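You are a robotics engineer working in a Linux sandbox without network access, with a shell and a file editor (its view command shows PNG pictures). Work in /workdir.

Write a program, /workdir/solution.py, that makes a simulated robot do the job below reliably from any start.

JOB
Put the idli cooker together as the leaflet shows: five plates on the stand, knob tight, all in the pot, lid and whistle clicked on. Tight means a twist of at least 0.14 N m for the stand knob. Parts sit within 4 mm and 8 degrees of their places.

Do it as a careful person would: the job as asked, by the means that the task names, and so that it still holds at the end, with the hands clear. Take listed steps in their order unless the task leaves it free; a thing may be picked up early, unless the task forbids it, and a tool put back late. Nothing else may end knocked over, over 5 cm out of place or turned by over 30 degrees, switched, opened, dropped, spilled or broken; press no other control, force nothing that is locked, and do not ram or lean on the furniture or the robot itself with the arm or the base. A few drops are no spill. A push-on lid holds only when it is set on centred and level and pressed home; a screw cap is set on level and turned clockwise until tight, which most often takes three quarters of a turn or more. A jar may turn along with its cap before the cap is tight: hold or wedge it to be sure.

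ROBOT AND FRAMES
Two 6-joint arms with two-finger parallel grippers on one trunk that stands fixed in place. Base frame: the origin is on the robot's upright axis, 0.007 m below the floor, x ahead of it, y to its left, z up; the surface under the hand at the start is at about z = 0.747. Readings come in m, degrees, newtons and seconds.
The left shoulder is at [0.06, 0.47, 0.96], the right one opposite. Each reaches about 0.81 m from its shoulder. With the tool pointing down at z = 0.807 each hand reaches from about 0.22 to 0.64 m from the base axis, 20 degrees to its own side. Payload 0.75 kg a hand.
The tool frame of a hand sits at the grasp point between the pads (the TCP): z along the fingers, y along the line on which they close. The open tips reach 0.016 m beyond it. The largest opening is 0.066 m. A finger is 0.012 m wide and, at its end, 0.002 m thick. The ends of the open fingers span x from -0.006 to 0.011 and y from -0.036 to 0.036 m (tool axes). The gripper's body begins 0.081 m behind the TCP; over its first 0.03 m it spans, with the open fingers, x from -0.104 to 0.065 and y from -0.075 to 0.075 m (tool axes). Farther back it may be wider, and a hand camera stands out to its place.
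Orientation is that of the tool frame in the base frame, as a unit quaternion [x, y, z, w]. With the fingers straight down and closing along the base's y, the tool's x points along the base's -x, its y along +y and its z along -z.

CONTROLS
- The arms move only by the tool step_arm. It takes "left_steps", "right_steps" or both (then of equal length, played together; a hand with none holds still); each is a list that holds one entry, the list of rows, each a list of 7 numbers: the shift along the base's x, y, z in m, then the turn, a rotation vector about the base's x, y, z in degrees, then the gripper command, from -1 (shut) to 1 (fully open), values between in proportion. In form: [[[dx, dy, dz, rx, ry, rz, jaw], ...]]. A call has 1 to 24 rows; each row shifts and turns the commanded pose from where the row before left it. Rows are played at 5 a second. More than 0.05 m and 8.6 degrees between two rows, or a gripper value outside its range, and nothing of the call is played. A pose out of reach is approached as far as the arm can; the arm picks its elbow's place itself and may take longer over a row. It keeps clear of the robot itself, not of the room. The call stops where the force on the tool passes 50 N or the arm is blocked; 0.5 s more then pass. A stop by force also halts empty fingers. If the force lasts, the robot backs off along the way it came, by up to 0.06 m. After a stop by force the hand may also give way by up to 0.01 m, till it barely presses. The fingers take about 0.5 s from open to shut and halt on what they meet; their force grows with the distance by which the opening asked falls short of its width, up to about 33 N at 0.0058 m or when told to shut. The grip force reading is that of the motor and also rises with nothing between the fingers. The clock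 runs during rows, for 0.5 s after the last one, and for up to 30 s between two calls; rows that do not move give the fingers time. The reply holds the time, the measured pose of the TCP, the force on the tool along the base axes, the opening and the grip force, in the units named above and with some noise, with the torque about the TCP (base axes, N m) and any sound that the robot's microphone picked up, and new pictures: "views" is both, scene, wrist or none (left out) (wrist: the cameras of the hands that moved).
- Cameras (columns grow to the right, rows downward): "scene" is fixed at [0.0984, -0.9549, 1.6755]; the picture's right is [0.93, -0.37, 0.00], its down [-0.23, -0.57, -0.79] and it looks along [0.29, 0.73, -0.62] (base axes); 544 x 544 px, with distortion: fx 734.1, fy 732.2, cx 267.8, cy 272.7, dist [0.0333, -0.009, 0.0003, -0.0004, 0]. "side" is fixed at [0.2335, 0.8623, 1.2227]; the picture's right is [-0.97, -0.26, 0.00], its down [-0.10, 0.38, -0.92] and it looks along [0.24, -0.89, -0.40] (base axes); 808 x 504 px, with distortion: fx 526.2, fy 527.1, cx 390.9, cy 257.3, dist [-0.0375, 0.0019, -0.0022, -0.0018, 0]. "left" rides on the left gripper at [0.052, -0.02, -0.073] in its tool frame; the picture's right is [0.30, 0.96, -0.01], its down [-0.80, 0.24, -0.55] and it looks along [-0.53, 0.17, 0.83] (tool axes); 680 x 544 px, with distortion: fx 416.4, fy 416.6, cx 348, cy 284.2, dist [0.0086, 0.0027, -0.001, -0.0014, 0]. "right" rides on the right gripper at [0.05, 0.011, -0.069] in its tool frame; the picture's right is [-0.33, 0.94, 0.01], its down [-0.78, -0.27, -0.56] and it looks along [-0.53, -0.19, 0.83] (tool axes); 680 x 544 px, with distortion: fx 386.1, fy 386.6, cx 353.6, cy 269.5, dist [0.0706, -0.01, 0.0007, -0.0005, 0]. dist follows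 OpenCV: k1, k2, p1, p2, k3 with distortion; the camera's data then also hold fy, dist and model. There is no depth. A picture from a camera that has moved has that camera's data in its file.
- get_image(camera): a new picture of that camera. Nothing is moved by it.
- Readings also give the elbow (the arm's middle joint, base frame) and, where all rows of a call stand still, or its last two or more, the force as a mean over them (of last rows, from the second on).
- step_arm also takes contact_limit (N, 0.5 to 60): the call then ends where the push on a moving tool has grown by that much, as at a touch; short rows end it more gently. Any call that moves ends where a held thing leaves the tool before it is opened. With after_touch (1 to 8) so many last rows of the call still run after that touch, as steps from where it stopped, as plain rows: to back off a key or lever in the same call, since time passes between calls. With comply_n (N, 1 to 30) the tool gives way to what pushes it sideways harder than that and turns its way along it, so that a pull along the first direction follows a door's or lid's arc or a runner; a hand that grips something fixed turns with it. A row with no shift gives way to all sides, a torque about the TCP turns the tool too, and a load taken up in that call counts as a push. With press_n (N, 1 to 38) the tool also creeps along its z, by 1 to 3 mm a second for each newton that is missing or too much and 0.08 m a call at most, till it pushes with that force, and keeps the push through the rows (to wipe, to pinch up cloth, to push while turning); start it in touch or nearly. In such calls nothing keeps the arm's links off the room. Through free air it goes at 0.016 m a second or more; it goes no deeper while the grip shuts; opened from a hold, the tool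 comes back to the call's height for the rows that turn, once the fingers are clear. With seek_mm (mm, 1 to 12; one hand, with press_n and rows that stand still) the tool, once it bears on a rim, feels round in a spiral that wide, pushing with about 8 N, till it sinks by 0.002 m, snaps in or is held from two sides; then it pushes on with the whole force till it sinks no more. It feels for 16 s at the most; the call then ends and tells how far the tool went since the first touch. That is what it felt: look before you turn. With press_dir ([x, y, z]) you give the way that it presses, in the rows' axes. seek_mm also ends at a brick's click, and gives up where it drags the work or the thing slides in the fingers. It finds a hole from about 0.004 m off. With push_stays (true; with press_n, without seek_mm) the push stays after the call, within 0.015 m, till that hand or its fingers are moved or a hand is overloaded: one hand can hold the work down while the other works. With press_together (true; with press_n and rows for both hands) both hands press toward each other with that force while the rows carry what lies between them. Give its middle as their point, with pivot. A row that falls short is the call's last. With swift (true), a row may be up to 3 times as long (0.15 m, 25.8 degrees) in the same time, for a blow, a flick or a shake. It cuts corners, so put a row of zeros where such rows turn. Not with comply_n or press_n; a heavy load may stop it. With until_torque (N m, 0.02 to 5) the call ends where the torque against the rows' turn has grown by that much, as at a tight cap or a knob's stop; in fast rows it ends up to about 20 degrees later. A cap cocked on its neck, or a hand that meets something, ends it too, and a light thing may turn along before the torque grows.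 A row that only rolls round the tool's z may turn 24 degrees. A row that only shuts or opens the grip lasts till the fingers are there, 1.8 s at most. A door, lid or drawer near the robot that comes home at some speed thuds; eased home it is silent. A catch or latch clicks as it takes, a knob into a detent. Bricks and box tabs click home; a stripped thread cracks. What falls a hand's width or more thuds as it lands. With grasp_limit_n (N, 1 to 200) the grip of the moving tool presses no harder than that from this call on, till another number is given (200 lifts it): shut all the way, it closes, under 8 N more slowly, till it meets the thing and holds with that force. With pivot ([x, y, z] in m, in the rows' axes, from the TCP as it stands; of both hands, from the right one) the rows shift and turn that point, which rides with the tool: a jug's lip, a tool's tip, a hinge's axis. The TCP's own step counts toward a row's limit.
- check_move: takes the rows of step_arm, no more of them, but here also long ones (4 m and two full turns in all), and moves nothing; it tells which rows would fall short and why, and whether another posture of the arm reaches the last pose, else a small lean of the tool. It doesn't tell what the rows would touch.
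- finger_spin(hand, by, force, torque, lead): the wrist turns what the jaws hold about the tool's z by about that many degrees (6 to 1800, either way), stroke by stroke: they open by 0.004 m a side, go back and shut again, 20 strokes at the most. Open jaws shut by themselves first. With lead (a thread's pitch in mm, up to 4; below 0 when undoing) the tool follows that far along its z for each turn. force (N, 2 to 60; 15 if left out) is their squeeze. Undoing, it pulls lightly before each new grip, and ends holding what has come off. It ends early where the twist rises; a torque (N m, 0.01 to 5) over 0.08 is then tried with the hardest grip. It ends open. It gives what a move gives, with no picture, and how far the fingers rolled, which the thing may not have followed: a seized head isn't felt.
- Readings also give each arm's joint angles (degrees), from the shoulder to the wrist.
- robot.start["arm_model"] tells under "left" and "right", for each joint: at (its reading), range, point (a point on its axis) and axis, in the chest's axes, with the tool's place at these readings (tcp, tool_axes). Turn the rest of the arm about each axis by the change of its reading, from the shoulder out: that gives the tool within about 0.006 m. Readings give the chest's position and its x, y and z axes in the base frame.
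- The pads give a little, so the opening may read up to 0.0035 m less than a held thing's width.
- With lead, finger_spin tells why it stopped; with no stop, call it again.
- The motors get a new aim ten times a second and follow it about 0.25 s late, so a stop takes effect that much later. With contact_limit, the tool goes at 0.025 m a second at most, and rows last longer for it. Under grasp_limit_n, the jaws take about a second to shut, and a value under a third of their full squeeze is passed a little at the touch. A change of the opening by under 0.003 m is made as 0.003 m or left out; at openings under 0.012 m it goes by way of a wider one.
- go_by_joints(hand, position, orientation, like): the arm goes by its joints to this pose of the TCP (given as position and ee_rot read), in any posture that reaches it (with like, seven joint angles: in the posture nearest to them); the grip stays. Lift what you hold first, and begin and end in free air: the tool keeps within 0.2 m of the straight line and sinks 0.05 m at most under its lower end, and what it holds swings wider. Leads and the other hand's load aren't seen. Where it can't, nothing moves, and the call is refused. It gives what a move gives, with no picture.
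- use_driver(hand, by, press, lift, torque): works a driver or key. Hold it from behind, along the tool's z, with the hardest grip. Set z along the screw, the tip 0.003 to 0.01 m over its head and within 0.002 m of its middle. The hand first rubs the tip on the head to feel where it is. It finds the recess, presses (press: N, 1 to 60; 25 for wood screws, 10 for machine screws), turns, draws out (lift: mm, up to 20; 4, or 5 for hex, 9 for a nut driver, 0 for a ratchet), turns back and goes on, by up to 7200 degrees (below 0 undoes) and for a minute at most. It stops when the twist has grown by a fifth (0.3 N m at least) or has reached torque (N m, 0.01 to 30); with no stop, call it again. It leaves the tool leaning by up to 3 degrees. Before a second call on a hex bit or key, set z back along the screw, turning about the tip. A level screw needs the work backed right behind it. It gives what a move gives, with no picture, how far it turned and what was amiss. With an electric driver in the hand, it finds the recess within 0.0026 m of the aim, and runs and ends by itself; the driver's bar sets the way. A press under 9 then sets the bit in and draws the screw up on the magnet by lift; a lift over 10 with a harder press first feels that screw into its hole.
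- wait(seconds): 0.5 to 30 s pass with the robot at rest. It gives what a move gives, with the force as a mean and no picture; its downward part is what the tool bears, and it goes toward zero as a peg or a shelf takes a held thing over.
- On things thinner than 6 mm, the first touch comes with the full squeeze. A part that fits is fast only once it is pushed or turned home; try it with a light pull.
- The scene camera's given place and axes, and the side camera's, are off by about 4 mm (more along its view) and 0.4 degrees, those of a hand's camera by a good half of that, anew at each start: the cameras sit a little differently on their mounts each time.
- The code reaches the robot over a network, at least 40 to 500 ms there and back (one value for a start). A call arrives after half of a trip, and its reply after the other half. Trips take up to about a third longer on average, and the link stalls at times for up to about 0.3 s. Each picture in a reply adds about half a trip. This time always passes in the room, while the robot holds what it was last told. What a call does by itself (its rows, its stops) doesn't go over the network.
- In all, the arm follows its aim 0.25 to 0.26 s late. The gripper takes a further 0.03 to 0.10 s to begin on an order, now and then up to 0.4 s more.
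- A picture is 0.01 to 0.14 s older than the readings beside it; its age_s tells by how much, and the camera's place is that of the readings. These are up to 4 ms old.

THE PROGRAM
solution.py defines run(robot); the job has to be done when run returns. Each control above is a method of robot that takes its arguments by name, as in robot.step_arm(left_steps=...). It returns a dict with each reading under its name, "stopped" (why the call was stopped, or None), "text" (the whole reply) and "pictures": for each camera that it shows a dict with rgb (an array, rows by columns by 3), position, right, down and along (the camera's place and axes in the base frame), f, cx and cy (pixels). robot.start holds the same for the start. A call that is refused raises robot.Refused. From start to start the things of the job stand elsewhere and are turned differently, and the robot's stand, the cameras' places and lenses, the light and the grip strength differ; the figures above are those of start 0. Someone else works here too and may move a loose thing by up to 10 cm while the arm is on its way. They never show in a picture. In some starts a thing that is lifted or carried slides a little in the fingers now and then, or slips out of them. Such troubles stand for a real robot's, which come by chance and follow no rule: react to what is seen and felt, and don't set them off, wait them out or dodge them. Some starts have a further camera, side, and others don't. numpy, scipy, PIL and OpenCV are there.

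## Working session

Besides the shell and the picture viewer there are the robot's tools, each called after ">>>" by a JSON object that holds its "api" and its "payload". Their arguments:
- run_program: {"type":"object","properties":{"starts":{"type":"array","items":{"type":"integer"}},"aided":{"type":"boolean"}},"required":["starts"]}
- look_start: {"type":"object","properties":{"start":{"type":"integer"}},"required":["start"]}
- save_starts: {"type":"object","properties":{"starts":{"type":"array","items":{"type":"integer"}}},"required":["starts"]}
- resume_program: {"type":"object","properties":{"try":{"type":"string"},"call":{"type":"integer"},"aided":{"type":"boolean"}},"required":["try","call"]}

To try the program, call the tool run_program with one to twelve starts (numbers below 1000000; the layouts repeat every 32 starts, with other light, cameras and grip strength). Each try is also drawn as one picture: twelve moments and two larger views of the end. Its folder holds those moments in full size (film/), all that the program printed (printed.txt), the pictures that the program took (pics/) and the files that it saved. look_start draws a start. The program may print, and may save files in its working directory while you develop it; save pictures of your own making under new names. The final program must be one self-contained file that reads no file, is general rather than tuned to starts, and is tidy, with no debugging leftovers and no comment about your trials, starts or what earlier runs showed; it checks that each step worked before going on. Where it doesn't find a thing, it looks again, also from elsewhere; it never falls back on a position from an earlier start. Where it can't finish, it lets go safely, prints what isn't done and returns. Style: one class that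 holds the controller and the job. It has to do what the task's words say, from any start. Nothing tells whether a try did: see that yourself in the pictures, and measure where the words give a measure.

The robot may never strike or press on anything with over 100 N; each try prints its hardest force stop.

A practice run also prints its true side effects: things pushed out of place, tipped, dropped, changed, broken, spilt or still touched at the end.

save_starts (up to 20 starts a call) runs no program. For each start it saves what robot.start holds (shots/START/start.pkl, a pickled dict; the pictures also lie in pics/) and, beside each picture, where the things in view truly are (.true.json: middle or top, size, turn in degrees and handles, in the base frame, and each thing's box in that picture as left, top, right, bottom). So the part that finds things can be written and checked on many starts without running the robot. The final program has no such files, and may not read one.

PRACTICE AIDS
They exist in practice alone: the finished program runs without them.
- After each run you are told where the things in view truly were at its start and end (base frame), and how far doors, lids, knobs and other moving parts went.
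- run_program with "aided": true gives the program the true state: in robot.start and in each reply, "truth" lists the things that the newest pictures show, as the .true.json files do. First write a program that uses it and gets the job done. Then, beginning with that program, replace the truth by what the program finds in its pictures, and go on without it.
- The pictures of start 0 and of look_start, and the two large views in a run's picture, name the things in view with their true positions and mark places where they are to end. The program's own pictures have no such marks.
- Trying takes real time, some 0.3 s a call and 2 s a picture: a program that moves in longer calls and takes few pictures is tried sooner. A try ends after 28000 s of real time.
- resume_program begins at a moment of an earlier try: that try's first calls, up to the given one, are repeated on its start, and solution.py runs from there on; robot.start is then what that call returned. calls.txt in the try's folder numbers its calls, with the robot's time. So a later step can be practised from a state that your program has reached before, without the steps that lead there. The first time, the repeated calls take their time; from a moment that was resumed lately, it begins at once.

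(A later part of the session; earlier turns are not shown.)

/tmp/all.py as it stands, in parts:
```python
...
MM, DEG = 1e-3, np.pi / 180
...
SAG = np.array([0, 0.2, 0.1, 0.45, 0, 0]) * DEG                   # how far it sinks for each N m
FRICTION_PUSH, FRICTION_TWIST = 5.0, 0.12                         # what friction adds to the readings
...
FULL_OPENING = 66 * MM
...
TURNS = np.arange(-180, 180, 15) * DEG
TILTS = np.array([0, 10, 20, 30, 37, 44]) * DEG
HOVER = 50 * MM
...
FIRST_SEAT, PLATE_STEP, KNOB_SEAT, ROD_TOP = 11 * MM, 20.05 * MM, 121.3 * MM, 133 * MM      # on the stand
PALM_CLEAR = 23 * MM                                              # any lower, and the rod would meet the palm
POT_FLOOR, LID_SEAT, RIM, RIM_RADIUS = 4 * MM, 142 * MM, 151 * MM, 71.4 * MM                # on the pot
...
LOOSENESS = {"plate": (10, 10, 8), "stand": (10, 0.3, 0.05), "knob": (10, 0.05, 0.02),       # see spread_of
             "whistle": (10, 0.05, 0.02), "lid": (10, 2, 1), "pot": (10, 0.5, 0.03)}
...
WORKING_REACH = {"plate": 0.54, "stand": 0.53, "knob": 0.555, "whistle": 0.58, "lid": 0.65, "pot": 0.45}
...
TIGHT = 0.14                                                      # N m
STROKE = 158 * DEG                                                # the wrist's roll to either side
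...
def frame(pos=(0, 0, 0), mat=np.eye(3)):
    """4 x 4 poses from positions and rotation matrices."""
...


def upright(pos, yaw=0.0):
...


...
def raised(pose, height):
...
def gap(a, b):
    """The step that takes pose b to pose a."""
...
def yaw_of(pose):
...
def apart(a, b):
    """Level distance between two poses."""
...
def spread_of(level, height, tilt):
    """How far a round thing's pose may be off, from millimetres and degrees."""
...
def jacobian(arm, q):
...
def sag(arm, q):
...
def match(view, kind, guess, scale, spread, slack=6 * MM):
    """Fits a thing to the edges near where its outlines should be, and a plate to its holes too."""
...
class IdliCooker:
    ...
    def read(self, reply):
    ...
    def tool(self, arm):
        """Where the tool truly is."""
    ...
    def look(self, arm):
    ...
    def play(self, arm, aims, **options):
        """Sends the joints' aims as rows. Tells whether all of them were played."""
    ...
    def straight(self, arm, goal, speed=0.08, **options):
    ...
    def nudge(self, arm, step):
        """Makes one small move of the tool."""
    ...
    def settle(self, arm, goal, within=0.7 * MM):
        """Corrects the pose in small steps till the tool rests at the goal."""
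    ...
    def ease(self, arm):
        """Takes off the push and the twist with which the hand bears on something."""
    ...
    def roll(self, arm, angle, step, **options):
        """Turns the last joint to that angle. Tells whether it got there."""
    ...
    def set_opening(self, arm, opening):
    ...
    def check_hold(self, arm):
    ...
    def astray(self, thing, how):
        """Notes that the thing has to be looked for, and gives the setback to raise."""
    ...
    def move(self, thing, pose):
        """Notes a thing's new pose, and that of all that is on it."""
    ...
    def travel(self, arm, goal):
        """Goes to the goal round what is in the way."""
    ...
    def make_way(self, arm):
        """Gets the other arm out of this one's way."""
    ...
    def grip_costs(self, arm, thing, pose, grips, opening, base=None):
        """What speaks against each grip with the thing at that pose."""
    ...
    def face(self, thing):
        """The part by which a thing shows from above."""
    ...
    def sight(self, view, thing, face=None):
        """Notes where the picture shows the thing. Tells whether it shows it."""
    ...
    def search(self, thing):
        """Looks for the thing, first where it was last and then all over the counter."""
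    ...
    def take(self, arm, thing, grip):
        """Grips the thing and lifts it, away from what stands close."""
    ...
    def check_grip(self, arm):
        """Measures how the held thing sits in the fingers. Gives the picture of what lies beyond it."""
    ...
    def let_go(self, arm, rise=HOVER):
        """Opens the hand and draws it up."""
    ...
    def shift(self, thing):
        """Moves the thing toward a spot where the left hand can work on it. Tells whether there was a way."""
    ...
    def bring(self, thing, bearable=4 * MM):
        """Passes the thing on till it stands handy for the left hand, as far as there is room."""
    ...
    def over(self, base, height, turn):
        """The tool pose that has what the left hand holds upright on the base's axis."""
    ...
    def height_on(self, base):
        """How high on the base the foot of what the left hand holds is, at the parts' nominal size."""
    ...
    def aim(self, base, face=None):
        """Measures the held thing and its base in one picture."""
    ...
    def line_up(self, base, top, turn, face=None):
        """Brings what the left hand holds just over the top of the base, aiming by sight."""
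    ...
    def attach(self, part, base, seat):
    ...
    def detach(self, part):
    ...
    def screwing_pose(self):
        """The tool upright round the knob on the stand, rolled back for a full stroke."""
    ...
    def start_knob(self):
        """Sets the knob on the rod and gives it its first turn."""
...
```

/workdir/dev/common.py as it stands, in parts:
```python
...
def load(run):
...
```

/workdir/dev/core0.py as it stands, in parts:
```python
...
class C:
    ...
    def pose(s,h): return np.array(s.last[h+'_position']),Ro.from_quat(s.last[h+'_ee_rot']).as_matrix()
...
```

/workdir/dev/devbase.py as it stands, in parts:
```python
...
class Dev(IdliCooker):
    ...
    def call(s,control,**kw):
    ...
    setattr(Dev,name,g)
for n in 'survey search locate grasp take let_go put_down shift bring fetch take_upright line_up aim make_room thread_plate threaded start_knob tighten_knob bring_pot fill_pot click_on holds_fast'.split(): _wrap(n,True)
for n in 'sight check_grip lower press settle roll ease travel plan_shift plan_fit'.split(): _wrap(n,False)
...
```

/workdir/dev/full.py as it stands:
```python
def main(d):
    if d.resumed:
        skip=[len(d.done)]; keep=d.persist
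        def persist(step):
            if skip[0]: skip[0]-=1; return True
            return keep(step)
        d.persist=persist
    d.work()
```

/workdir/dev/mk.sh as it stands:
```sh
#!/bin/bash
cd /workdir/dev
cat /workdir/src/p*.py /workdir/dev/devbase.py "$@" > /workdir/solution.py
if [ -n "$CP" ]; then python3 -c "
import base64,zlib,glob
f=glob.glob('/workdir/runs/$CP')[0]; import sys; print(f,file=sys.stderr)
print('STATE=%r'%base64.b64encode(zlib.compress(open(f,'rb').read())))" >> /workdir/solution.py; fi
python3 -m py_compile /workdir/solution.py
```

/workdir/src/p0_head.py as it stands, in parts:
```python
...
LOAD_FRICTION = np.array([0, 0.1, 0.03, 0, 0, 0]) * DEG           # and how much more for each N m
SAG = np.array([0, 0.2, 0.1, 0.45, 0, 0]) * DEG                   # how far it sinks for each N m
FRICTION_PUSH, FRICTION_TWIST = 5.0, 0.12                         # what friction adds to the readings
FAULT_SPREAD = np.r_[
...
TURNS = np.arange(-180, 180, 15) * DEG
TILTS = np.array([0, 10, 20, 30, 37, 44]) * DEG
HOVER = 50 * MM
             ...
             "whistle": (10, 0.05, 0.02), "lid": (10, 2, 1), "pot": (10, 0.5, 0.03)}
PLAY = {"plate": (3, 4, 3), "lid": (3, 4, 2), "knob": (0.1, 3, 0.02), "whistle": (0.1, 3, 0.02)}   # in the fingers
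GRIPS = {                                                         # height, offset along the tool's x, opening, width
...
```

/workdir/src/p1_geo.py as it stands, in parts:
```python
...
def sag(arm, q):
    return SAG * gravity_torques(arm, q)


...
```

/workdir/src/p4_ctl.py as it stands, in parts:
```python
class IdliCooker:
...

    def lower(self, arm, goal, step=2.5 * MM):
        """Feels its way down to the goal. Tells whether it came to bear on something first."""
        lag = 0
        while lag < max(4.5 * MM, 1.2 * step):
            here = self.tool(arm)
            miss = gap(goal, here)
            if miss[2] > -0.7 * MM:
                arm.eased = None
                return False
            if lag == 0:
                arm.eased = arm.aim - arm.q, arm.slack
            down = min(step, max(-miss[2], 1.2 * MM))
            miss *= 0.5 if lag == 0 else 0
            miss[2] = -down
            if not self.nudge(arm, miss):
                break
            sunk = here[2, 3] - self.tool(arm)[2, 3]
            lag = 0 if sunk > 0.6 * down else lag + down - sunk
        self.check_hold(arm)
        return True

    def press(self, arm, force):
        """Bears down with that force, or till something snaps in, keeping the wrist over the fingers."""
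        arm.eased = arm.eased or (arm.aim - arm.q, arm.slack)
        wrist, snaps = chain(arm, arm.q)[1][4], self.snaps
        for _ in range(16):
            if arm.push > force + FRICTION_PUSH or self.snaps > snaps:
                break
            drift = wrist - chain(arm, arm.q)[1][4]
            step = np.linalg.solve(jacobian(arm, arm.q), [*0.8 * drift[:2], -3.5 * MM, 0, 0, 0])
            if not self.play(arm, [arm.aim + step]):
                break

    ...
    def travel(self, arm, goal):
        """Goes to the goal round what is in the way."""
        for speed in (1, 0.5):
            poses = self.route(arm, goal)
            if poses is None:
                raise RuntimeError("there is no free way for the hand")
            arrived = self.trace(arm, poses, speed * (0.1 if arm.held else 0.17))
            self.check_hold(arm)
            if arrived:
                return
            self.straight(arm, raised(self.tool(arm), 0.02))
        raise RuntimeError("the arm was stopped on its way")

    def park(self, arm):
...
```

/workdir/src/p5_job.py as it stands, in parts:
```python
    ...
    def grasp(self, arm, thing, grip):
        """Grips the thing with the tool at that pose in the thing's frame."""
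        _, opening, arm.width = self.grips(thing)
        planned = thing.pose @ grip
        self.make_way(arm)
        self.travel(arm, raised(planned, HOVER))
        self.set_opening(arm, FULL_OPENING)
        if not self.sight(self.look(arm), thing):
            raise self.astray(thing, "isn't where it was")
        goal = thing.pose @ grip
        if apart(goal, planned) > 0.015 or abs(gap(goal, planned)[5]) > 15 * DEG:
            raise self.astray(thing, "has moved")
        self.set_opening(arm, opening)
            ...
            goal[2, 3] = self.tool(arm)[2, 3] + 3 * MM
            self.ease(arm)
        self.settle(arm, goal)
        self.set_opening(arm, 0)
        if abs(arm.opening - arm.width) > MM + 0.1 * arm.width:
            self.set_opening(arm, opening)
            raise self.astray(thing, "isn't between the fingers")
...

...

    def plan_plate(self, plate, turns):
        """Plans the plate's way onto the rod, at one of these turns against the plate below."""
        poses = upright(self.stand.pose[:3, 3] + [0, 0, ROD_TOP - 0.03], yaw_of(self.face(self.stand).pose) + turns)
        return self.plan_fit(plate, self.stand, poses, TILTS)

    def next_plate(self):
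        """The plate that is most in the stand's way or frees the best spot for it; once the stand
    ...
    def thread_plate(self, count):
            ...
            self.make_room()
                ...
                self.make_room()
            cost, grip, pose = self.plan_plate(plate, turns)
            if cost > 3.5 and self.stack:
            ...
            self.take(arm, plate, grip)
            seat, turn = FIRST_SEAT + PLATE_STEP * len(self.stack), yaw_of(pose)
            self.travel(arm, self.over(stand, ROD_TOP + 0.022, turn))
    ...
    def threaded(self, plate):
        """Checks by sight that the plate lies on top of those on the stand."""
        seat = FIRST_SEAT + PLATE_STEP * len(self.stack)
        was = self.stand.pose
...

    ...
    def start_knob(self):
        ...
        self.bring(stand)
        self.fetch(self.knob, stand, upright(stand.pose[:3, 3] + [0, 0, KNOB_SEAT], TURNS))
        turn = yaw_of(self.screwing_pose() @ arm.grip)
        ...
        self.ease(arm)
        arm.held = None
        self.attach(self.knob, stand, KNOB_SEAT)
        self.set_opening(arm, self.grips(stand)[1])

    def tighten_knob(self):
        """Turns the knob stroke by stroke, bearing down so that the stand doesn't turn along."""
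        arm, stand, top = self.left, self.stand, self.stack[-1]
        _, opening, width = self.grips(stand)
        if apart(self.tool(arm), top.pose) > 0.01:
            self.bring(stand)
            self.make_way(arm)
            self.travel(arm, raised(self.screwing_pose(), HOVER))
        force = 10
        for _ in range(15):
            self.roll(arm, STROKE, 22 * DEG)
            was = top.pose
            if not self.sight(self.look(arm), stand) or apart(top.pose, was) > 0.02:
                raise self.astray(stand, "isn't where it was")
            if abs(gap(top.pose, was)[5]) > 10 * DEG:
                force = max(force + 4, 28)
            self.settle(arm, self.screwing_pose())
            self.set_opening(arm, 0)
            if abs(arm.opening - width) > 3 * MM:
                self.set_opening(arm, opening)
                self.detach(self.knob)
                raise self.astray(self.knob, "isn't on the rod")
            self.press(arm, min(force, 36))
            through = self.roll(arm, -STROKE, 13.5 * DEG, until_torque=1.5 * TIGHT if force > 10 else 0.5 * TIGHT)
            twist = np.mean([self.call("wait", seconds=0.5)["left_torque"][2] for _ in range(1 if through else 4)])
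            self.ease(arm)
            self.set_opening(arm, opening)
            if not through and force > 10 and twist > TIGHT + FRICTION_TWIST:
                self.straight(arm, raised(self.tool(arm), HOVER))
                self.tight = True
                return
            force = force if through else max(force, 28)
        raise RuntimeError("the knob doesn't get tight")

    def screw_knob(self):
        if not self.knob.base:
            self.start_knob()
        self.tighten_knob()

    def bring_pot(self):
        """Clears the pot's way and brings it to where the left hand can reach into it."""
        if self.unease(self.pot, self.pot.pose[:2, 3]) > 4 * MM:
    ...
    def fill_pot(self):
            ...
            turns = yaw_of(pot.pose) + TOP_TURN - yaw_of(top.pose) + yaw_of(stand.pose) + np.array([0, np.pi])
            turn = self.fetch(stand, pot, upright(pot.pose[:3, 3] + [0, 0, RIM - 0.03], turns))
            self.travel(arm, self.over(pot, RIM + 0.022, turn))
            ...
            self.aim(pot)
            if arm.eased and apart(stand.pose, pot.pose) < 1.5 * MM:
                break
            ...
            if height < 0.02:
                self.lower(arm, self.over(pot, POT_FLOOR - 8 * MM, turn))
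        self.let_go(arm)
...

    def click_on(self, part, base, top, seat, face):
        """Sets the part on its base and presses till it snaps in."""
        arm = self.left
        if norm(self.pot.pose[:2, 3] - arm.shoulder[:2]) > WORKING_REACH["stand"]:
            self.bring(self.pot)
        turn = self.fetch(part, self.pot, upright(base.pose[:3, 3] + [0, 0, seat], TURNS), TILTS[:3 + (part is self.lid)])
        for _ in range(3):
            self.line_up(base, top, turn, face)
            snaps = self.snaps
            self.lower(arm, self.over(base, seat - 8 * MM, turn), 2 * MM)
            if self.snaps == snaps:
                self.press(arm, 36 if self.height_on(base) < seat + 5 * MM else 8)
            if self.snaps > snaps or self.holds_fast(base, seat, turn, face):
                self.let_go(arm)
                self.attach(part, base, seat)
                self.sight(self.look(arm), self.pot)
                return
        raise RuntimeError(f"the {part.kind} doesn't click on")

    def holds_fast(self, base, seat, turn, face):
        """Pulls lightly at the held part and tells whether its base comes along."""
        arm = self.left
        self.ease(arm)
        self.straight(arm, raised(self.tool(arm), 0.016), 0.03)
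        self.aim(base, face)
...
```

```bash
cd /workdir && cat > dev/ed.py <<'EOF'
import glob,re
def sub(old,new,count=1):
    hits=[p for p in sorted(glob.glob('/workdir/src/p*.py')) if old in open(p).read()]
    assert len(hits)==1 and (count==0 or open(hits[0]).read().count(old)==count),(hits,old)
    s=open(hits[0]).read(); open(hits[0],'w').write(s.replace(old,new))
def redef(new):
    """replaces the function or method named in the first def of the text"""
    new=new.lstrip('\n'); ind,name=re.match(r'( *)def (\w+)',new).groups()
    for p in sorted(glob.glob('/workdir/src/p*.py')):
        s=open(p).read(); m=re.search(r'^%sdef %s\(.*?\n(?=\n+%s\S|\n+\S|\Z)'%(ind,name,ind),s,re.S|re.M)
        if m: open(p,'w').write(s[:m.start()]+new+s[m.end():]); return
    raise KeyError(name)
EOF
cd dev && python3 - <<'EOF'
from ed import *
sub("SAG = np.array([0, 0.2, 0.1, 0.45, 0, 0]) * DEG                   # how far it sinks for each N m",
    "GIVE = np.array([0.2, 0.2, 0.1, 0.45, 0.45, 0]) * DEG             # how far it gives for each N m")
sub("return SAG * gravity","return GIVE * gravity")
sub("FRICTION_PUSH, FRICTION_TWIST = 5.0, 0.12                         # what friction adds to the readings",
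    "FRICTION_PUSH = 5.0                                               # what friction adds to the force reading")
sub("30, 37, 44]","30, 37, 44, 50]")
sub('"knob": (0.1, 3, 0.02), "whistle": (0.1, 3, 0.02)','"knob": (0.002, 3, 0.002), "whistle": (0.002, 3, 0.002)')
redef('''
    def lower(self, arm, goal, step=2.5 * MM):
        """Feels its way down to the goal. Tells whether it came to bear on something first."""
        stalls = 0
        while stalls < 3:
            here = self.tool(arm)
            miss = gap(goal, here)
            if miss[2] > -0.7 * MM:
                arm.eased = None
                return False
            down = min(step, max(-miss[2], 1.2 * MM))
            if not stalls:
                arm.eased = arm.aim - arm.q, arm.slack
            if not (self.bear(arm, 2.5) if stalls else self.nudge(arm, np.r_[miss[:2] / 2, -down, miss[3:] / 2])):
                break
            sunk = here[2, 3] - self.tool(arm)[2, 3]
            stalls = 0 if sunk > (1.2 * MM if stalls else 0.5 * down) else stalls + 1
        self.check_hold(arm)
        return True

    def bear(self, arm, force):
        """Leads the joints just so far as adds this much force straight down."""
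        return self.play(arm, [arm.aim - force * GIVE * jacobian(arm, arm.q)[2]])
''')
redef('''
    def press(self, arm, force):
        """Bears down with that force, or till something snaps in."""
        arm.eased, snaps, height = arm.eased or (arm.aim - arm.q, arm.slack), self.snaps, self.tool(arm)[2, 3]
        for _ in range(20):
            missing = force + FRICTION_PUSH - arm.push
            if missing < 0 or self.snaps > snaps or self.tool(arm)[2, 3] < height - 0.012:
                break
            if not self.bear(arm, np.clip(0.6 * missing, 2, 5)):
                break
''')
sub('''            if arrived:
                return
''','''            if arrived:
                if not arm.held:
                    arm.aim = arm.aim + 0.7 * (arm.q - sag(arm, arm.q) + arm.slack - arm.aim)
                return
''')
redef('''
    def plan_fit(self, thing, base, heights, turns, tilts):
        """The cost, the left hand's grip and the best of the turns for taking the thing down
        through these heights on the base."""
        grips, opening, _ = self.grips(thing, tilts)
        poses = [upright(base.pose[:3, 3] + [0, 0, height], turns)[:, None] for height in heights]
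        costs = (self.grip_costs(self.left, thing, thing.pose, grips, opening)
                 + np.max([self.grip_costs(self.left, thing, pose, grips, opening, base.base or base) for pose in poses], 0))
        turn, grip = np.unravel_index(costs.argmin(), costs.shape)
        return costs.min(), grips[grip], turns[turn]
''')
redef('''
    def fetch(self, thing, base, heights, turns=TURNS, tilts=(0,)):
        """Gets the thing into the left hand, fit to go on the base at one of the turns. Gives that turn."""
        for most in (2, 3, 5, 9):
            cost, grip, turn = self.plan_fit(thing, base, heights, turns, tilts)
            if cost < most or not self.shift(thing) and cost < np.inf:
                self.take(self.left, thing, grip)
                return turn
        raise RuntimeError(f"the {thing.kind} can't be taken")
''')
redef('''
    def plan_plate(self, plate, turns):
        """Plans the plate's way down the rod, at one of these turns against the plate below."""
        heights = ROD_TOP - 0.03, max(FIRST_SEAT + PLATE_STEP * len(self.stack), PALM_CLEAR)
        return self.plan_fit(plate, self.stand, heights, yaw_of(self.face(self.stand).pose) + turns, TILTS)
''')
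sub("cost, grip, pose = self.plan_plate(","cost, grip, turn = self.plan_plate(",2)
sub("seat, turn = FIRST_SEAT + PLATE_STEP * len(self.stack), yaw_of(pose)","seat = FIRST_SEAT + PLATE_STEP * len(self.stack)")
sub("self.fetch(self.knob, stand, upright(stand.pose[:3, 3] + [0, 0, KNOB_SEAT], TURNS))","self.fetch(self.knob, stand, [KNOB_SEAT])")
sub("self.fetch(stand, pot, upright(pot.pose[:3, 3] + [0, 0, RIM - 0.03], turns))","self.fetch(stand, pot, [RIM - 0.03, POT_FLOOR], turns)")
sub('''        self.ease(arm)
        arm.held = None
        self.attach(self.knob, stand, KNOB_SEAT)
        self.set_opening(arm, self.grips(stand)[1])
''','''        arm.held = None
        self.attach(self.knob, stand, KNOB_SEAT)
        self.end_stroke()

    def begin_stroke(self, force):
        """Grips the knob on the rod and bears down, so that the stand doesn't turn along."""
        arm = self.left
        _, opening, width = self.grips(self.stand)
        self.settle(arm, self.screwing_pose())
        self.set_opening(arm, 0)
        if abs(arm.opening - width) > 3 * MM:
            self.set_opening(arm, opening)
            self.detach(self.knob)
            raise self.astray(self.knob, "isn't on the rod")
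        self.press(arm, force)

    def end_stroke(self):
        """Lets go of the knob and rolls back. Gives how far the plates have turned along."""
        arm, stand, was = self.left, self.stand, self.stack[-1].pose
        self.ease(arm)
        self.move(stand, frame(gap(self.tool(arm), stand.pose)[:3] * [1, 1, 0]) @ stand.pose)
        self.set_opening(arm, FULL_OPENING)
        self.roll(arm, STROKE, 22 * DEG)
        if not self.sight(self.look(arm), stand) or apart(stand.pose, was) > 0.02:
            raise self.astray(stand, "isn't where it was")
        return abs(gap(self.stack[-1].pose, was)[5])
''')
redef('''
    def tighten_knob(self):
        """Runs the knob down stroke by stroke, and then twists it tight under a firm push."""
        arm, idle = self.left, []
        if norm(gap(self.tool(arm), self.screwing_pose())[:3]) > 0.015:
            self.bring(self.stand)
            self.make_way(arm)
            self.travel(arm, raised(self.screwing_pose(), HOVER))
            if not self.sight(self.look(arm), self.stand) or apart(self.tool(arm), self.stand.pose) > 0.02:
                raise self.astray(self.stand, "isn't where it was")
        for angle in STROKE - np.arange(1, 9) * 4 * DEG:
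            self.roll(arm, angle, 8 * DEG)
            idle.append(arm.twist)
        self.roll(arm, STROKE, 22 * DEG)
        for _ in range(10):
            self.begin_stroke(8)
            self.roll(arm, -STROKE, 13.5 * DEG)
            twist = arm.twist - np.mean(idle)
            if self.end_stroke() > 30 * DEG or twist > TIGHT:
                break
        for force in (30, 30, 36, 36):
            self.begin_stroke(force)
            twists = []
            for angle in np.linspace(STROKE, -STROKE, 17)[1:]:
                self.press(arm, force - 3)
                self.roll(arm, angle, 7 * DEG)
                twists.append(arm.twist - np.mean(idle))
                if len(twists) > 1 and min(twists[-2:]) > 1.9 * TIGHT:
                    break
            self.end_stroke()
            if len(twists) < 16 or np.mean(twists[-6:]) > 1.15 * TIGHT:
                self.straight(arm, raised(self.tool(arm), HOVER))
                self.tight = True
                return
        raise RuntimeError("the knob doesn't get tight")
''')
redef('''
    def click_on(self, part, base, top, seat, face):
        """Sets the part on its base and presses till it snaps in."""
        arm = self.left
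        if norm(self.pot.pose[:2, 3] - arm.shoulder[:2]) > WORKING_REACH["stand"]:
            self.bring(self.pot)
        turn = self.fetch(part, base, [seat], tilts=TILTS[:3 + (part is self.lid)])
        for _ in range(3):
            self.line_up(base, top, turn, face)
            snaps, deep = self.snaps, self.over(base, seat - 8 * MM, turn)
            self.lower(arm, deep, 2 * MM)
            if self.snaps == snaps:
                self.press(arm, 34 if self.height_on(base) < seat + 5 * MM else 8)
            if self.snaps == snaps:
                if not self.holds_fast(face):
                    continue
                self.lower(arm, deep)
                self.press(arm, 28)
            self.let_go(arm)
            self.attach(part, base, seat)
            self.sight(self.look(arm), self.pot)
            return
        raise RuntimeError(f"the {part.kind} doesn't click on")
''')
redef('''
    def holds_fast(self, face):
        """Lifts the held part a little and tells whether what shows under it comes along."""
        arm = self.left
        self.ease(arm)
        start = self.tool(arm)
        self.straight(arm, raised(start, 0.018), 0.03)
        lifted = self.tool(arm) @ inv(start) @ face.pose
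        fit = match(self.check_grip(arm), face.kind, lifted, self.scale, spread_of(*LOOSENESS[face.kind]))
        return bool(fit and fit.sure and fit.pose[2, 3] > (lifted[2, 3] + face.pose[2, 3]) / 2)
''')
EOF
CP=018_start28/cp_step6* ./mk.sh full.py
```

```text
/workdir/runs/018_start28/cp_step6_301.pkl
```

>>> {"api": "resume_program", "payload": {"try": "018_start28", "call": 301, "aided": true}}

```text
start 28: the program ran to its end; ended at 1190 s after 463 calls; force stops 0; side effects: none; picture: runs/021_start28/film.png
truly, at the start (base frame, m): idli pot middle [0.536, -0.021, 0.833], turned -81.0 degrees; idli stand middle [0.406, 0.177, 0.824], turned 164.0 degrees; idli plate middle [0.326, 0.306, 0.773], turned -34.0 degrees; idli plate middle [0.275, 0.524, 0.77], turned -25.0 degrees; idli plate middle [0.505, 0.304, 0.773], turned 55.0 degrees; idli plate middle [0.492, 0.456, 0.773], turned -104.0 degrees; idli plate middle [0.55, 0.159, 0.773], turned -24.0 degrees; stand knob middle [0.281, 0.103, 0.769], turned -156.0 degrees; idli pot lid middle [0.364, -0.057, 0.783], turned 79.0 degrees; whistle middle [0.314, 0.032, 0.769], turned -119.0 degrees; green board middle [0.436, 0.196, 0.752], turned -84.0 degrees; yellow sweet box right front ear middle [0.558, -0.255, 0.748], turned to -0.0 degrees (shut 90.0, open 0.0); mango sweet middle [0.711, -0.02, 0.792], turned 98.0 degrees; mango sweet middle [0.712, -0.084, 0.792], turned -85.0 degrees; yellow sweet box inner wall middle [0.667, -0.195, 0.748], turned to 0.0 degrees (shut 90.0, open 0.0)
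truly, at the end (base frame, m): idli pot middle [0.335, 0.152, 0.833], turned -64.0 degrees; idli stand middle [0.335, 0.151, 0.828], turned 67.0 degrees; idli plate middle [0.335, 0.151, 0.847], turned -65.0 degrees; idli plate middle [0.335, 0.151, 0.867], turned -6.0 degrees; idli plate middle [0.335, 0.151, 0.827], turned -124.0 degrees; idli plate middle [0.336, 0.151, 0.787], turned 117.0 degrees; idli plate middle [0.335, 0.151, 0.807], turned 176.0 degrees; stand knob middle [0.335, 0.151, 0.893], turned 77.0 degrees; idli pot lid middle [0.335, 0.152, 0.925], turned 91.0 degrees; whistle middle [0.335, 0.152, 0.949], turned -89.0 degrees; yellow sweet box right back ear middle [0.579, -0.455, 0.748], turned to 0.0 degrees (shut 90.0, open 0.0); yellow sweet box right side middle [0.569, -0.357, 0.748], turned to 0.0 degrees (shut 90.0, open 0.0); yellow sweet box right lid wing middle [0.599, -0.551, 0.748], turned to 0.0 degrees (shut 90.0, open 0.0); green board middle [0.436, 0.196, 0.752], turned -84.0 degrees; yellow sweet box right front ear middle [0.558, -0.255, 0.748], turned to -0.0 degrees (shut 90.0, open 0.0)
truly, parts that move: yellow sweet box right front ear turns from 90 (shut) to 0 (open) degrees: -0 at the start, -0 to -0 on the way, -0 at the end; yellow sweet box inner wall turns from 90 (shut) to 0 (open) degrees: 0 at the start, 0 to 0 on the way, 0 at the end; yellow sweet box right back ear turns from 90 (shut) to 0 (open) degrees: 0 at the start, 0 to 0 on the way, 0 at the end; yellow sweet box right side turns from 90 (shut) to 0 (open) degrees: 0 at the start, 0 to 0 on the way, 0 at the end; yellow sweet box right lid wing turns from 90 (shut) to 0 (open) degrees: 0 at the start, 0 to 0 on the way, 0 at the end; yellow sweet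 box wall top turns from 90 (shut) to 0 (open) degrees: -0 at the start, -0 to -0 on the way, -0 at the end
Setback: the pot has moved.
The idli cooker is put together.
```

```bash
cd /workdir/runs/021_start28 && grep "roll\|press" out.txt | sed 's/roll left//; s/press left/P/; s/ -> .* at//; s/ t[0-9]*\] */]/; s/ w[0-9.]*$//' | awk '{printf "%s | ", $0; if (NR%2==0) print ""}' | cut -c1-170 | head -42; echo; sed -n '/fill_pot/,$p' out.txt | grep -v "travel\|settle\|ease" | cut -c1-150 | tail -72
```

```text
[35]P 8 <412.5 171.0 905.2 y118 t0.4> F21.9 T-0.08 | [36]-2.758 0.2356 <412.5 170.3 904.3 y166 t0.7> F20.0 T0.05 | 
[39]2.758 0.384 <410.0 173.3 895.3 y121 t1.0> F-0.8 T-0.03 | [41]2.688 0.1396 <409.6 172.8 895.2 y118 t1.1> F0.5 T-0.04 | 
[42]2.618 0.1396 <409.6 172.9 895.2 y114 t1.1> F1.9 T0.05 | [43]2.548 0.1396 <409.8 173.0 895.2 y110 t1.1> F0.9 T0.08 | 
[44]2.478 0.1396 <409.8 173.2 895.2 y106 t1.1> F0.9 T0.04 | [45]2.409 0.1396 <409.9 173.1 895.2 y102 t1.0> F1.9 T0.07 | 
[46]2.339 0.1396 <409.9 173.1 895.2 y98 t1.0> F2.6 T0.10 | [47]2.269 0.1396 <409.7 172.8 895.2 y94 t1.0> F1.7 T0.05 | 
[48]2.199 0.1396 <409.3 172.6 895.4 y90 t1.1> F1.8 T0.01 | [49]2.758 0.384 <409.2 172.5 895.4 y121 t1.0> F0.3 T0.00 | 
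[58]P 8 <412.3 170.0 896.6 y117 t0.2> F14.6 T0.03 | [59]-2.758 0.2356 <411.9 170.5 895.5 y165 t0.4> F7.7 T0.01 | 
[62]2.758 0.384 <408.9 172.8 892.2 y120 t1.2> F-2.3 T0.01 | [72]P 8 <413.0 169.0 899.4 y117 t0.1> F15.0 T0.00 | 
[73]-2.758 0.2356 <414.7 168.3 898.4 y165 t0.2> F12.1 T0.04 | [76]2.758 0.384 <414.6 166.9 898.7 y120 t0.3> F-2.1 T-0.04 | 
[85]P 8 <412.9 168.0 898.2 y117 t0.4> F13.1 T0.05 | [86]-2.758 0.2356 <412.6 169.1 897.2 y165 t0.5> F12.1 T0.01 | 
[89]2.758 0.384 <410.6 171.5 892.9 y121 t0.9> F1.3 T-0.06 | [100]P 8 <414.1 167.0 899.8 y117 t0.4> F17.6 T0.00 | 
[101]-2.758 0.2356 <415.9 165.2 899.3 y166 t0.6> F14.4 T0.06 | [104]2.758 0.384 <415.8 165.2 898.2 y121 t0.5> F-1.9 T-0.06 | 
[113]P 8 <414.5 164.4 899.4 y117 t0.4> F16.3 T0.04 | [114]-2.758 0.2356 <416.3 163.1 898.4 y165 t0.1> F10.8 T0.04 | 
[117]2.758 0.384 <415.1 162.7 898.0 y120 t0.4> F-1.2 T0.01 | [133]P 8 <415.6 162.8 898.5 y117 t0.5> F16.1 T0.02 | 
[134]-2.758 0.2356 <416.0 162.1 897.6 y165 t0.5> F11.7 T0.09 | [137]2.758 0.384 <417.1 162.5 897.6 y120 t0.5> F-1.8 T-0.06 | 
[147]P 8 <415.8 161.9 900.8 y117 t0.5> F16.2 T0.00 | [148]-2.758 0.2356 <413.3 162.4 900.4 y166 t0.5> F9.9 T0.25 | 
[151]2.758 0.384 <413.3 164.3 900.6 y120 t0.3> F-6.5 T-0.01 | [174]P 30 <413.7 162.7 903.8 y117 t0.2> F41.1 T0.01 | 
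[174]P 27 <413.7 162.7 903.8 y117 t0.2> F41.1 T0.01 | [175]2.413 0.1222 <413.8 162.7 903.9 y102 t0.3> F35.6 T0.35 | 
[175]P 27 <413.8 162.7 903.9 y102 t0.3> F35.6 T0.35 | [176]2.068 0.1222 <414.4 162.5 903.7 y83 t0.5> F40.7 T0.53 | 
[179]2.758 0.384 <415.1 162.9 904.5 y120 t0.7> F-3.1 T-0.03 | 

[293 t969]    sight view293 pot -> True  <340.3 148.5 757.5 y114 t0.0>
[293 t969]  fetch stand pot (0.121 0.004) [5.3954, 8.537]
[293 t969]   plan_fit stand pot (0.121 0.004) [5.3954, 8.537] (0) -> (0.09826 <0.0 0.0 142.8 y45 t0.0> 5.395) 
[293 t969]   take left stand <0.0 0.0 142.8 y45 t0.0>
[293 t969]    grasp left stand <0.0 0.0 142.8 y45 t0.0>
[295 t974]     sight view295 stand -> True  <522.1 268.9 757.5 y-90 t0.0>
[302 t982]     lower left <522.1 268.9 901.3 y-45 t0.0> 0.0035 -> False  at <521.4 269.0 898.0 y-45 t0.8> F6.1 T0.03 w45.8
[305 t986]     -> None  grip <0.0 0.0 144.0 y45 t0.0> w24.7
[306 t988]   -> 5.395 
[308 t994]  check_grip left -> view308  grip <0.2 -0.3 143.9 y45 t0.8> w24.7
[332 t1021]  lower left <340.2 148.2 946.0 y-6 t0.8> 0.004 -> False  at <339.8 147.9 946.5 y-6 t1.0> F2.2 T0.04 w24.7
[332 t1021]  aim pot
[333 t1022]   check_grip left -> view333  grip <-0.0 -0.0 143.6 y45 t0.2> w24.7
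[333 t1022]   sight view333 pot None -> True  <340.1 148.8 757.6 y114 t0.0>
[338 t1028]  aim pot
[339 t1029]   check_grip left -> view339  grip <-0.2 -0.7 143.9 y45 t0.4> w24.7
[339 t1029]   sight view339 pot None -> True  <340.1 148.8 757.6 y114 t0.0>
[347 t1037]  lower left <339.4 148.5 897.5 y-6 t0.4> -> True  at <340.4 147.6 905.3 y-6 t0.6> F16.8 T0.00 w24.7
[347 t1037]  aim pot
[348 t1038]   check_grip left -> view348  grip <-0.4 -0.9 143.8 y45 t0.9> w24.7
[348 t1038]   sight view348 pot None -> True  <340.3 149.0 757.7 y117 t0.0>
[356 t1047]  lower left <339.3 148.7 897.5 y-6 t0.9> -> True  at <340.6 147.2 905.6 y-6 t1.3> F8.9 T0.01 w24.7
[356 t1047]  aim pot
[357 t1048]   check_grip left -> view357  grip <-0.5 -0.9 144.0 y45 t1.5> w24.7
[357 t1048]   sight view357 pot None -> True  <340.2 148.6 757.7 y117 t0.0>
[369 t1060]  lower left <339.2 148.4 897.7 y-6 t1.5> -> True  at <340.8 147.9 905.3 y-6 t1.9> F13.3 T0.10 w24.7
[369 t1060]  aim pot
[370 t1061]   check_grip left -> view370  grip <-0.6 -0.5 143.8 y45 t2.1> w24.7
[370 t1061]   sight view370 pot None -> True  <340.2 148.6 757.8 y117 t0.0>
[382 t1074]  lower left <339.5 148.7 897.6 y-6 t2.1> -> True  at <340.2 147.1 905.2 y-6 t2.4> F11.5 T0.00 w24.7
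[382 t1074]  let_go left
[387 t1082] click_on lid pot 0.151 0.142 plate 5
[387 t1082]  fetch lid pot (0.142)
[387 t1082]   plan_fit lid pot (0.142) arr(24,) [0.0, 0.1745, 0.3491, 0.5236] -> (0.7312 <-0.9 1.5 40.0 y-60 t20.0> 0.2618) 
[387 t1082]   take left lid <-0.9 1.5 40.0 y-60 t20.0>
[387 t1082]    grasp left lid <-0.9 1.5 40.0 y-60 t20.0>
[389 t1087]     sight view389 lid -> True  <369.3 -61.8 757.5 y-1 t0.2>
[397 t1097]     lower left <368.3 -60.2 798.5 y-61 t20.2> 0.0035 -> False  at <368.6 -58.1 796.5 y-61 t19.8> F3.9 T-0.02 w45.6
[401 t1102]     -> None  grip <-1.1 1.9 40.3 y-60 t20.0> w23.5
[402 t1104]   -> 0.2618 
[402 t1104]  line_up pot 0.151 0.2618 plate 5
[403 t1109]   aim pot plate 5
[404 t1110]    check_grip left -> view404  grip <-1.6 2.1 40.1 y-60 t19.6> w23.5
[404 t1110]    sight view404 pot plate 5 -> True  <340.5 148.5 757.4 y117 t0.0>
[406 t1113]   aim pot plate 5
[407 t1114]    check_grip left -> view407  grip <-1.2 2.3 46.5 y-60 t20.0> w23.5
[407 t1114]    sight view407 pot plate 5 -> True  <340.5 148.4 757.4 y117 t0.0>
[415 t1122]      !! heard : snap
[415 t1122]  lower left <338.7 150.3 936.9 y-45 t20.0> 0.002 -> True  at <339.0 150.1 946.9 y-45 t20.3> F9.0 T0.13 w23.5
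[415 t1122]  let_go left
[420 t1130]  sight view420 pot -> True  <341.1 148.0 757.4 y117 t0.0>
[420 t1130] click_on whistle lid 0.05 0.038 lid
[420 t1130]  fetch whistle lid (0.038)
[420 t1130]   plan_fit whistle lid (0.038) arr(24,) [0.0, 0.1745, 0.3491] -> (0.019 <0.8 -2.9 19.9 y-75 t0.0> 0.5236) 
[420 t1130]   take left whistle <0.8 -2.9 19.9 y-75 t0.0>
[420 t1130]    grasp left whistle <0.8 -2.9 19.9 y-75 t0.0>
[422 t1135]     sight view422 whistle -> True  <409.9 380.2 757.5 y60 t0.0>
[432 t1147]     lower left <412.8 379.4 778.4 y-15 t0.0> 0.0035 -> False  at <411.0 380.0 777.0 y-15 t0.2> F4.5 T0.05 w39.6
[436 t1151]     -> None  grip <1.0 -3.6 20.9 y-75 t0.0> w17.0
[437 t1153]   -> 0.5236 
[437 t1153]  line_up lid 0.05 0.5236 lid
[439 t1160]   aim lid lid
[440 t1161]    check_grip left -> view440  grip <1.0 -3.6 20.9 y-75 t0.0> w17.0
[440 t1161]    sight view440 pot lid -> True  <341.0 147.8 757.4 y117 t0.0>
[443 t1164]   aim lid lid
[444 t1165]    check_grip left -> view444  grip <1.0 -3.6 20.9 y-75 t0.0> w17.0
[444 t1165]    sight view444 pot lid -> True  <340.9 148.0 757.4 y117 t0.0>
[454 t1175]      !! heard : snap
[457 t1178]  lower left <343.5 145.4 950.9 y-45 t0.0> 0.002 -> True  at <343.9 145.4 958.6 y-45 t0.6> F13.8 T-0.04 w17.0
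[457 t1178]  let_go left
[462 t1186]  sight view462 pot -> True  <341.3 147.9 757.4 y117 t0.0>
[463 t1190] cpu 15
```

View /workdir/runs/021_start28/film.png

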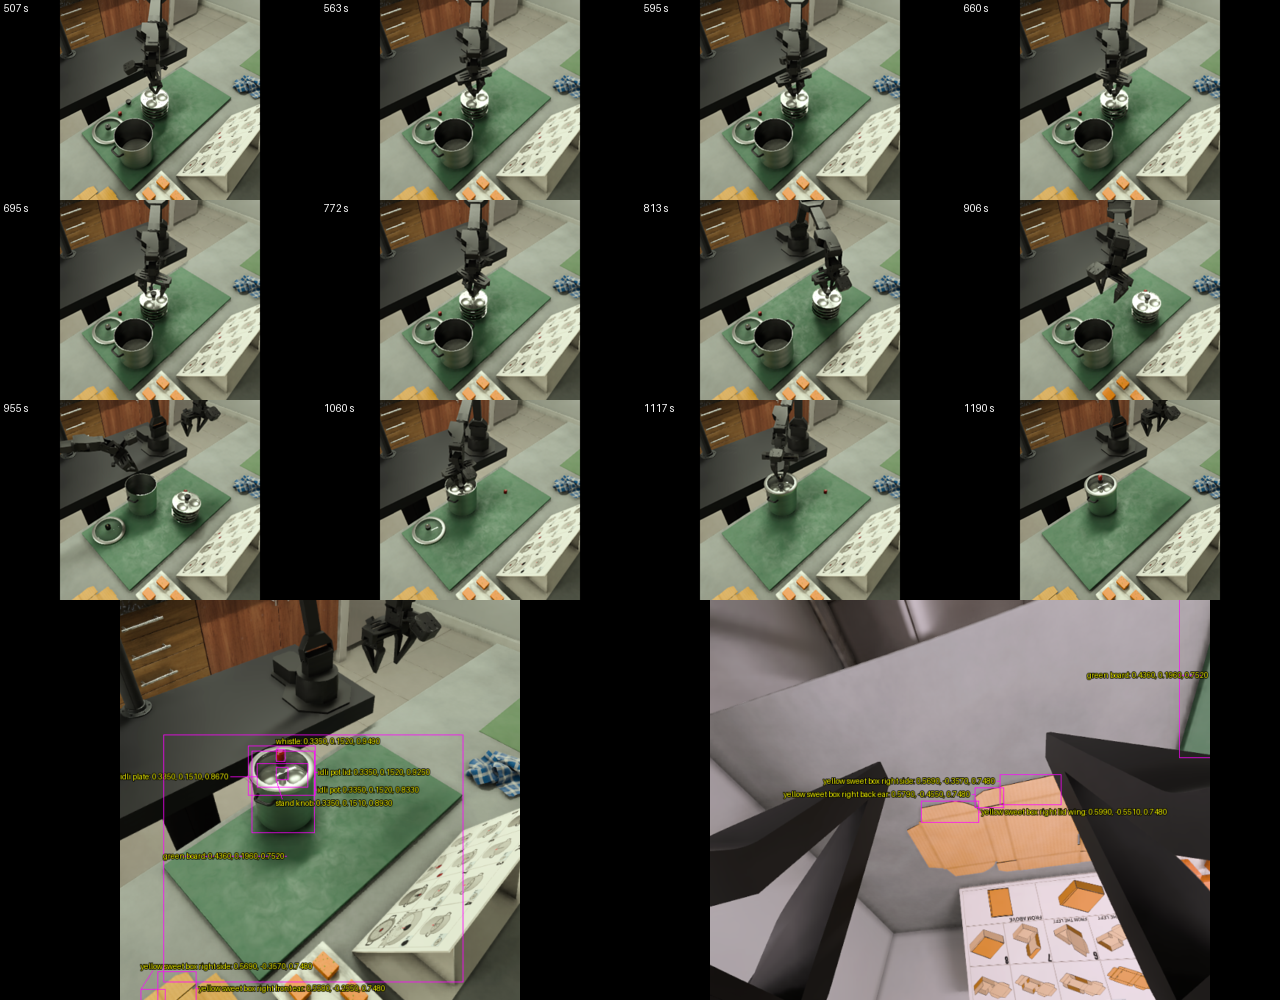

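```bash
cd /workdir/dev && grep -B8 -A3 "RAISE" ../runs/021*/out.txt | cut -c1-150; python3 - <<'EOF'
from ed import *
redef('''
    def tighten_knob(self):
        """Runs the knob down stroke by stroke, and then twists it tight under a firm push."""
        arm, idle = self.left, []
        if norm(gap(self.tool(arm), self.screwing_pose())[:3]) > 0.015:
            self.bring(self.stand)
            self.make_way(arm)
            self.travel(arm, raised(self.screwing_pose(), HOVER))
            if not self.sight(self.look(arm), self.stand) or apart(self.tool(arm), self.stand.pose) > 0.02:
                raise self.astray(self.stand, "isn't where it was")
        for angle in STROKE - np.arange(1, 11) * 6 * DEG:
            self.roll(arm, angle, 7 * DEG)
            idle.append(arm.twist)
        self.roll(arm, STROKE, 22 * DEG)
        for _ in range(10):
            self.begin_stroke(6)
            self.roll(arm, -STROKE, 13.5 * DEG)
            twist = arm.twist - np.mean(idle)
            if self.end_stroke() > 30 * DEG or twist > TIGHT:
                break
        for force in (24, 30, 34, 34):
            self.begin_stroke(force)
            self.tight = self.twist_tight(force, np.mean(idle))
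            self.end_stroke()
            if self.tight:
                self.straight(arm, raised(self.tool(arm), HOVER))
                return
        raise RuntimeError("the knob doesn't get tight")

    def twist_tight(self, force, idle):
        """Turns the gripped knob in small steps, feeling the twist beyond that of the idle wrist.
        Tells whether it has safely passed what counts as tight."""
        arm, twists = self.left, [0, 0, TIGHT]
        while arm.aim[5] > -STROKE + 12 * DEG:
            self.press(arm, force - 4)
            self.roll(arm, arm.aim[5] - (5 if max(twists[-2:]) > 0.6 * TIGHT else 12) * DEG, 7 * DEG)
            twists.append(arm.twist - idle)
            if np.mean(twists[-3:]) > 1.7 * TIGHT:
                return True
        return np.mean(twists[-12:]) > 1.15 * TIGHT
''')
redef('''
    def screw_knob(self):
        if not self.knob.base:
            self.start_knob()
        if not self.tight:
            self.tighten_knob()
''')
sub("apart(stand.pose, pot.pose) < 1.5 * MM","apart(stand.pose, pot.pose) < 2 * MM")
sub("self.lower(arm, self.over(pot, POT_FLOOR - 8 * MM, turn))","self.lower(arm, self.over(pot, POT_FLOOR - 8 * MM, turn), 1.6 * MM)")
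EOF
sed -i 's/start_knob tighten_knob/start_knob tighten_knob twist_tight end_stroke/' devbase.py
cat >> full.py <<'EOF'
    if d.truth: d.tag='end'; d.call('get_image',camera='scene')
EOF
cat > ev.py <<'EOF'
from common import *
import sys,re
def w(a,p=360): return (a+p/2)%p-p/2
for f in sorted(sum((glob.glob('/workdir/runs/%s*/log.pkl'%a) for a in sys.argv[1:]),[]),key=lambda f:[int(x) for x in re.findall(r'\d+',f)]):
    L=pickle.load(open(f,'rb')); T=L[-1]['rep'].get('truth') or []; o=open(f[:-7]+'out.txt').read()
    g=lambda n:sorted([t for t in T if t['name']==n],key=lambda t:t['centre'][2])
    s=f.split('/')[-2]+' t%d'%L[-1]['rep'].get('time',L[-2]['rep']['time'])
    try:
        pot,st,kn,lid,wh=(g(n)[0] for n in('idli pot','idli stand','stand knob','idli pot lid','whistle')); P=g('idli plate')
        d=lambda a,b:np.hypot(*(np.array(a['centre'])-b['centre'])[:2])*1e3; sc=(pot['size'][2])/.151; z=lambda a,b:(a['foot_top_z'][0]-b['foot_top_z'][0])*1e3/sc
        s+=' st%.1f/%.0f kn%.1f lid%.1f/%.1f wh%.1f/%.1f stag%s top%d tilt%.1f'%(d(st,pot),z(st,pot),z(kn,st),d(lid,pot),z(lid,pot),d(wh,lid),z(wh,lid),[int(w(b['yaw']-a['yaw'])) for a,b in zip(P,P[1:])],(P[-1]['yaw']-pot['yaw'])%180,max(t['tilt'] for t in P+[pot,st,kn,lid,wh]))
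    except Exception as e: s+=' ?'
    tw=[e['rep']['left_torque'][2] for e in L if e['tag'].endswith('twist_tight/roll')]
    print(s,'tw%d %.2f'%(len(tw),np.mean(tw[-2:])) if tw else '','R%d'%o.count('RAISE'),set(re.findall('heard : (.*)',o))-{'snap'} or '')
EOF
./mk.sh full.py
```

```text
[253 t884]   bring pot 0.02
[253 t884]    shift pot
[253 t884]     plan_shift pot -> (1.721 <-3.9 70.9 140.4 y0 t37.0> <340.0 150.0 757.5 y75 t0.0> right) 
[253 t884]     take right pot <-3.9 70.9 140.4 y0 t37.0>
[253 t884]      grasp right pot <-3.9 70.9 140.4 y0 t37.0>
[254 t890]       travel left <340.0 460.0 1060.0 y0 t0.0> -> None 
[255 t895]       travel right <486.7 19.0 947.9 y47 t37.0> -> None 
[256 t896]       sight view256 pot -> True  <540.9 -27.5 758.0 y102 t0.0>
[256 t896]      RAISE grasp right pot <-3.9 70.9 140.4 y0 t37.0> : the pot has moved
[256 t896] search pot
[257 t902]  travel right <340.0 -460.0 1060.0 y0 t0.0> -> None 
[258 t906]  travel left <497.9 78.2 1009.0 y-81 t20.0> -> None 
```

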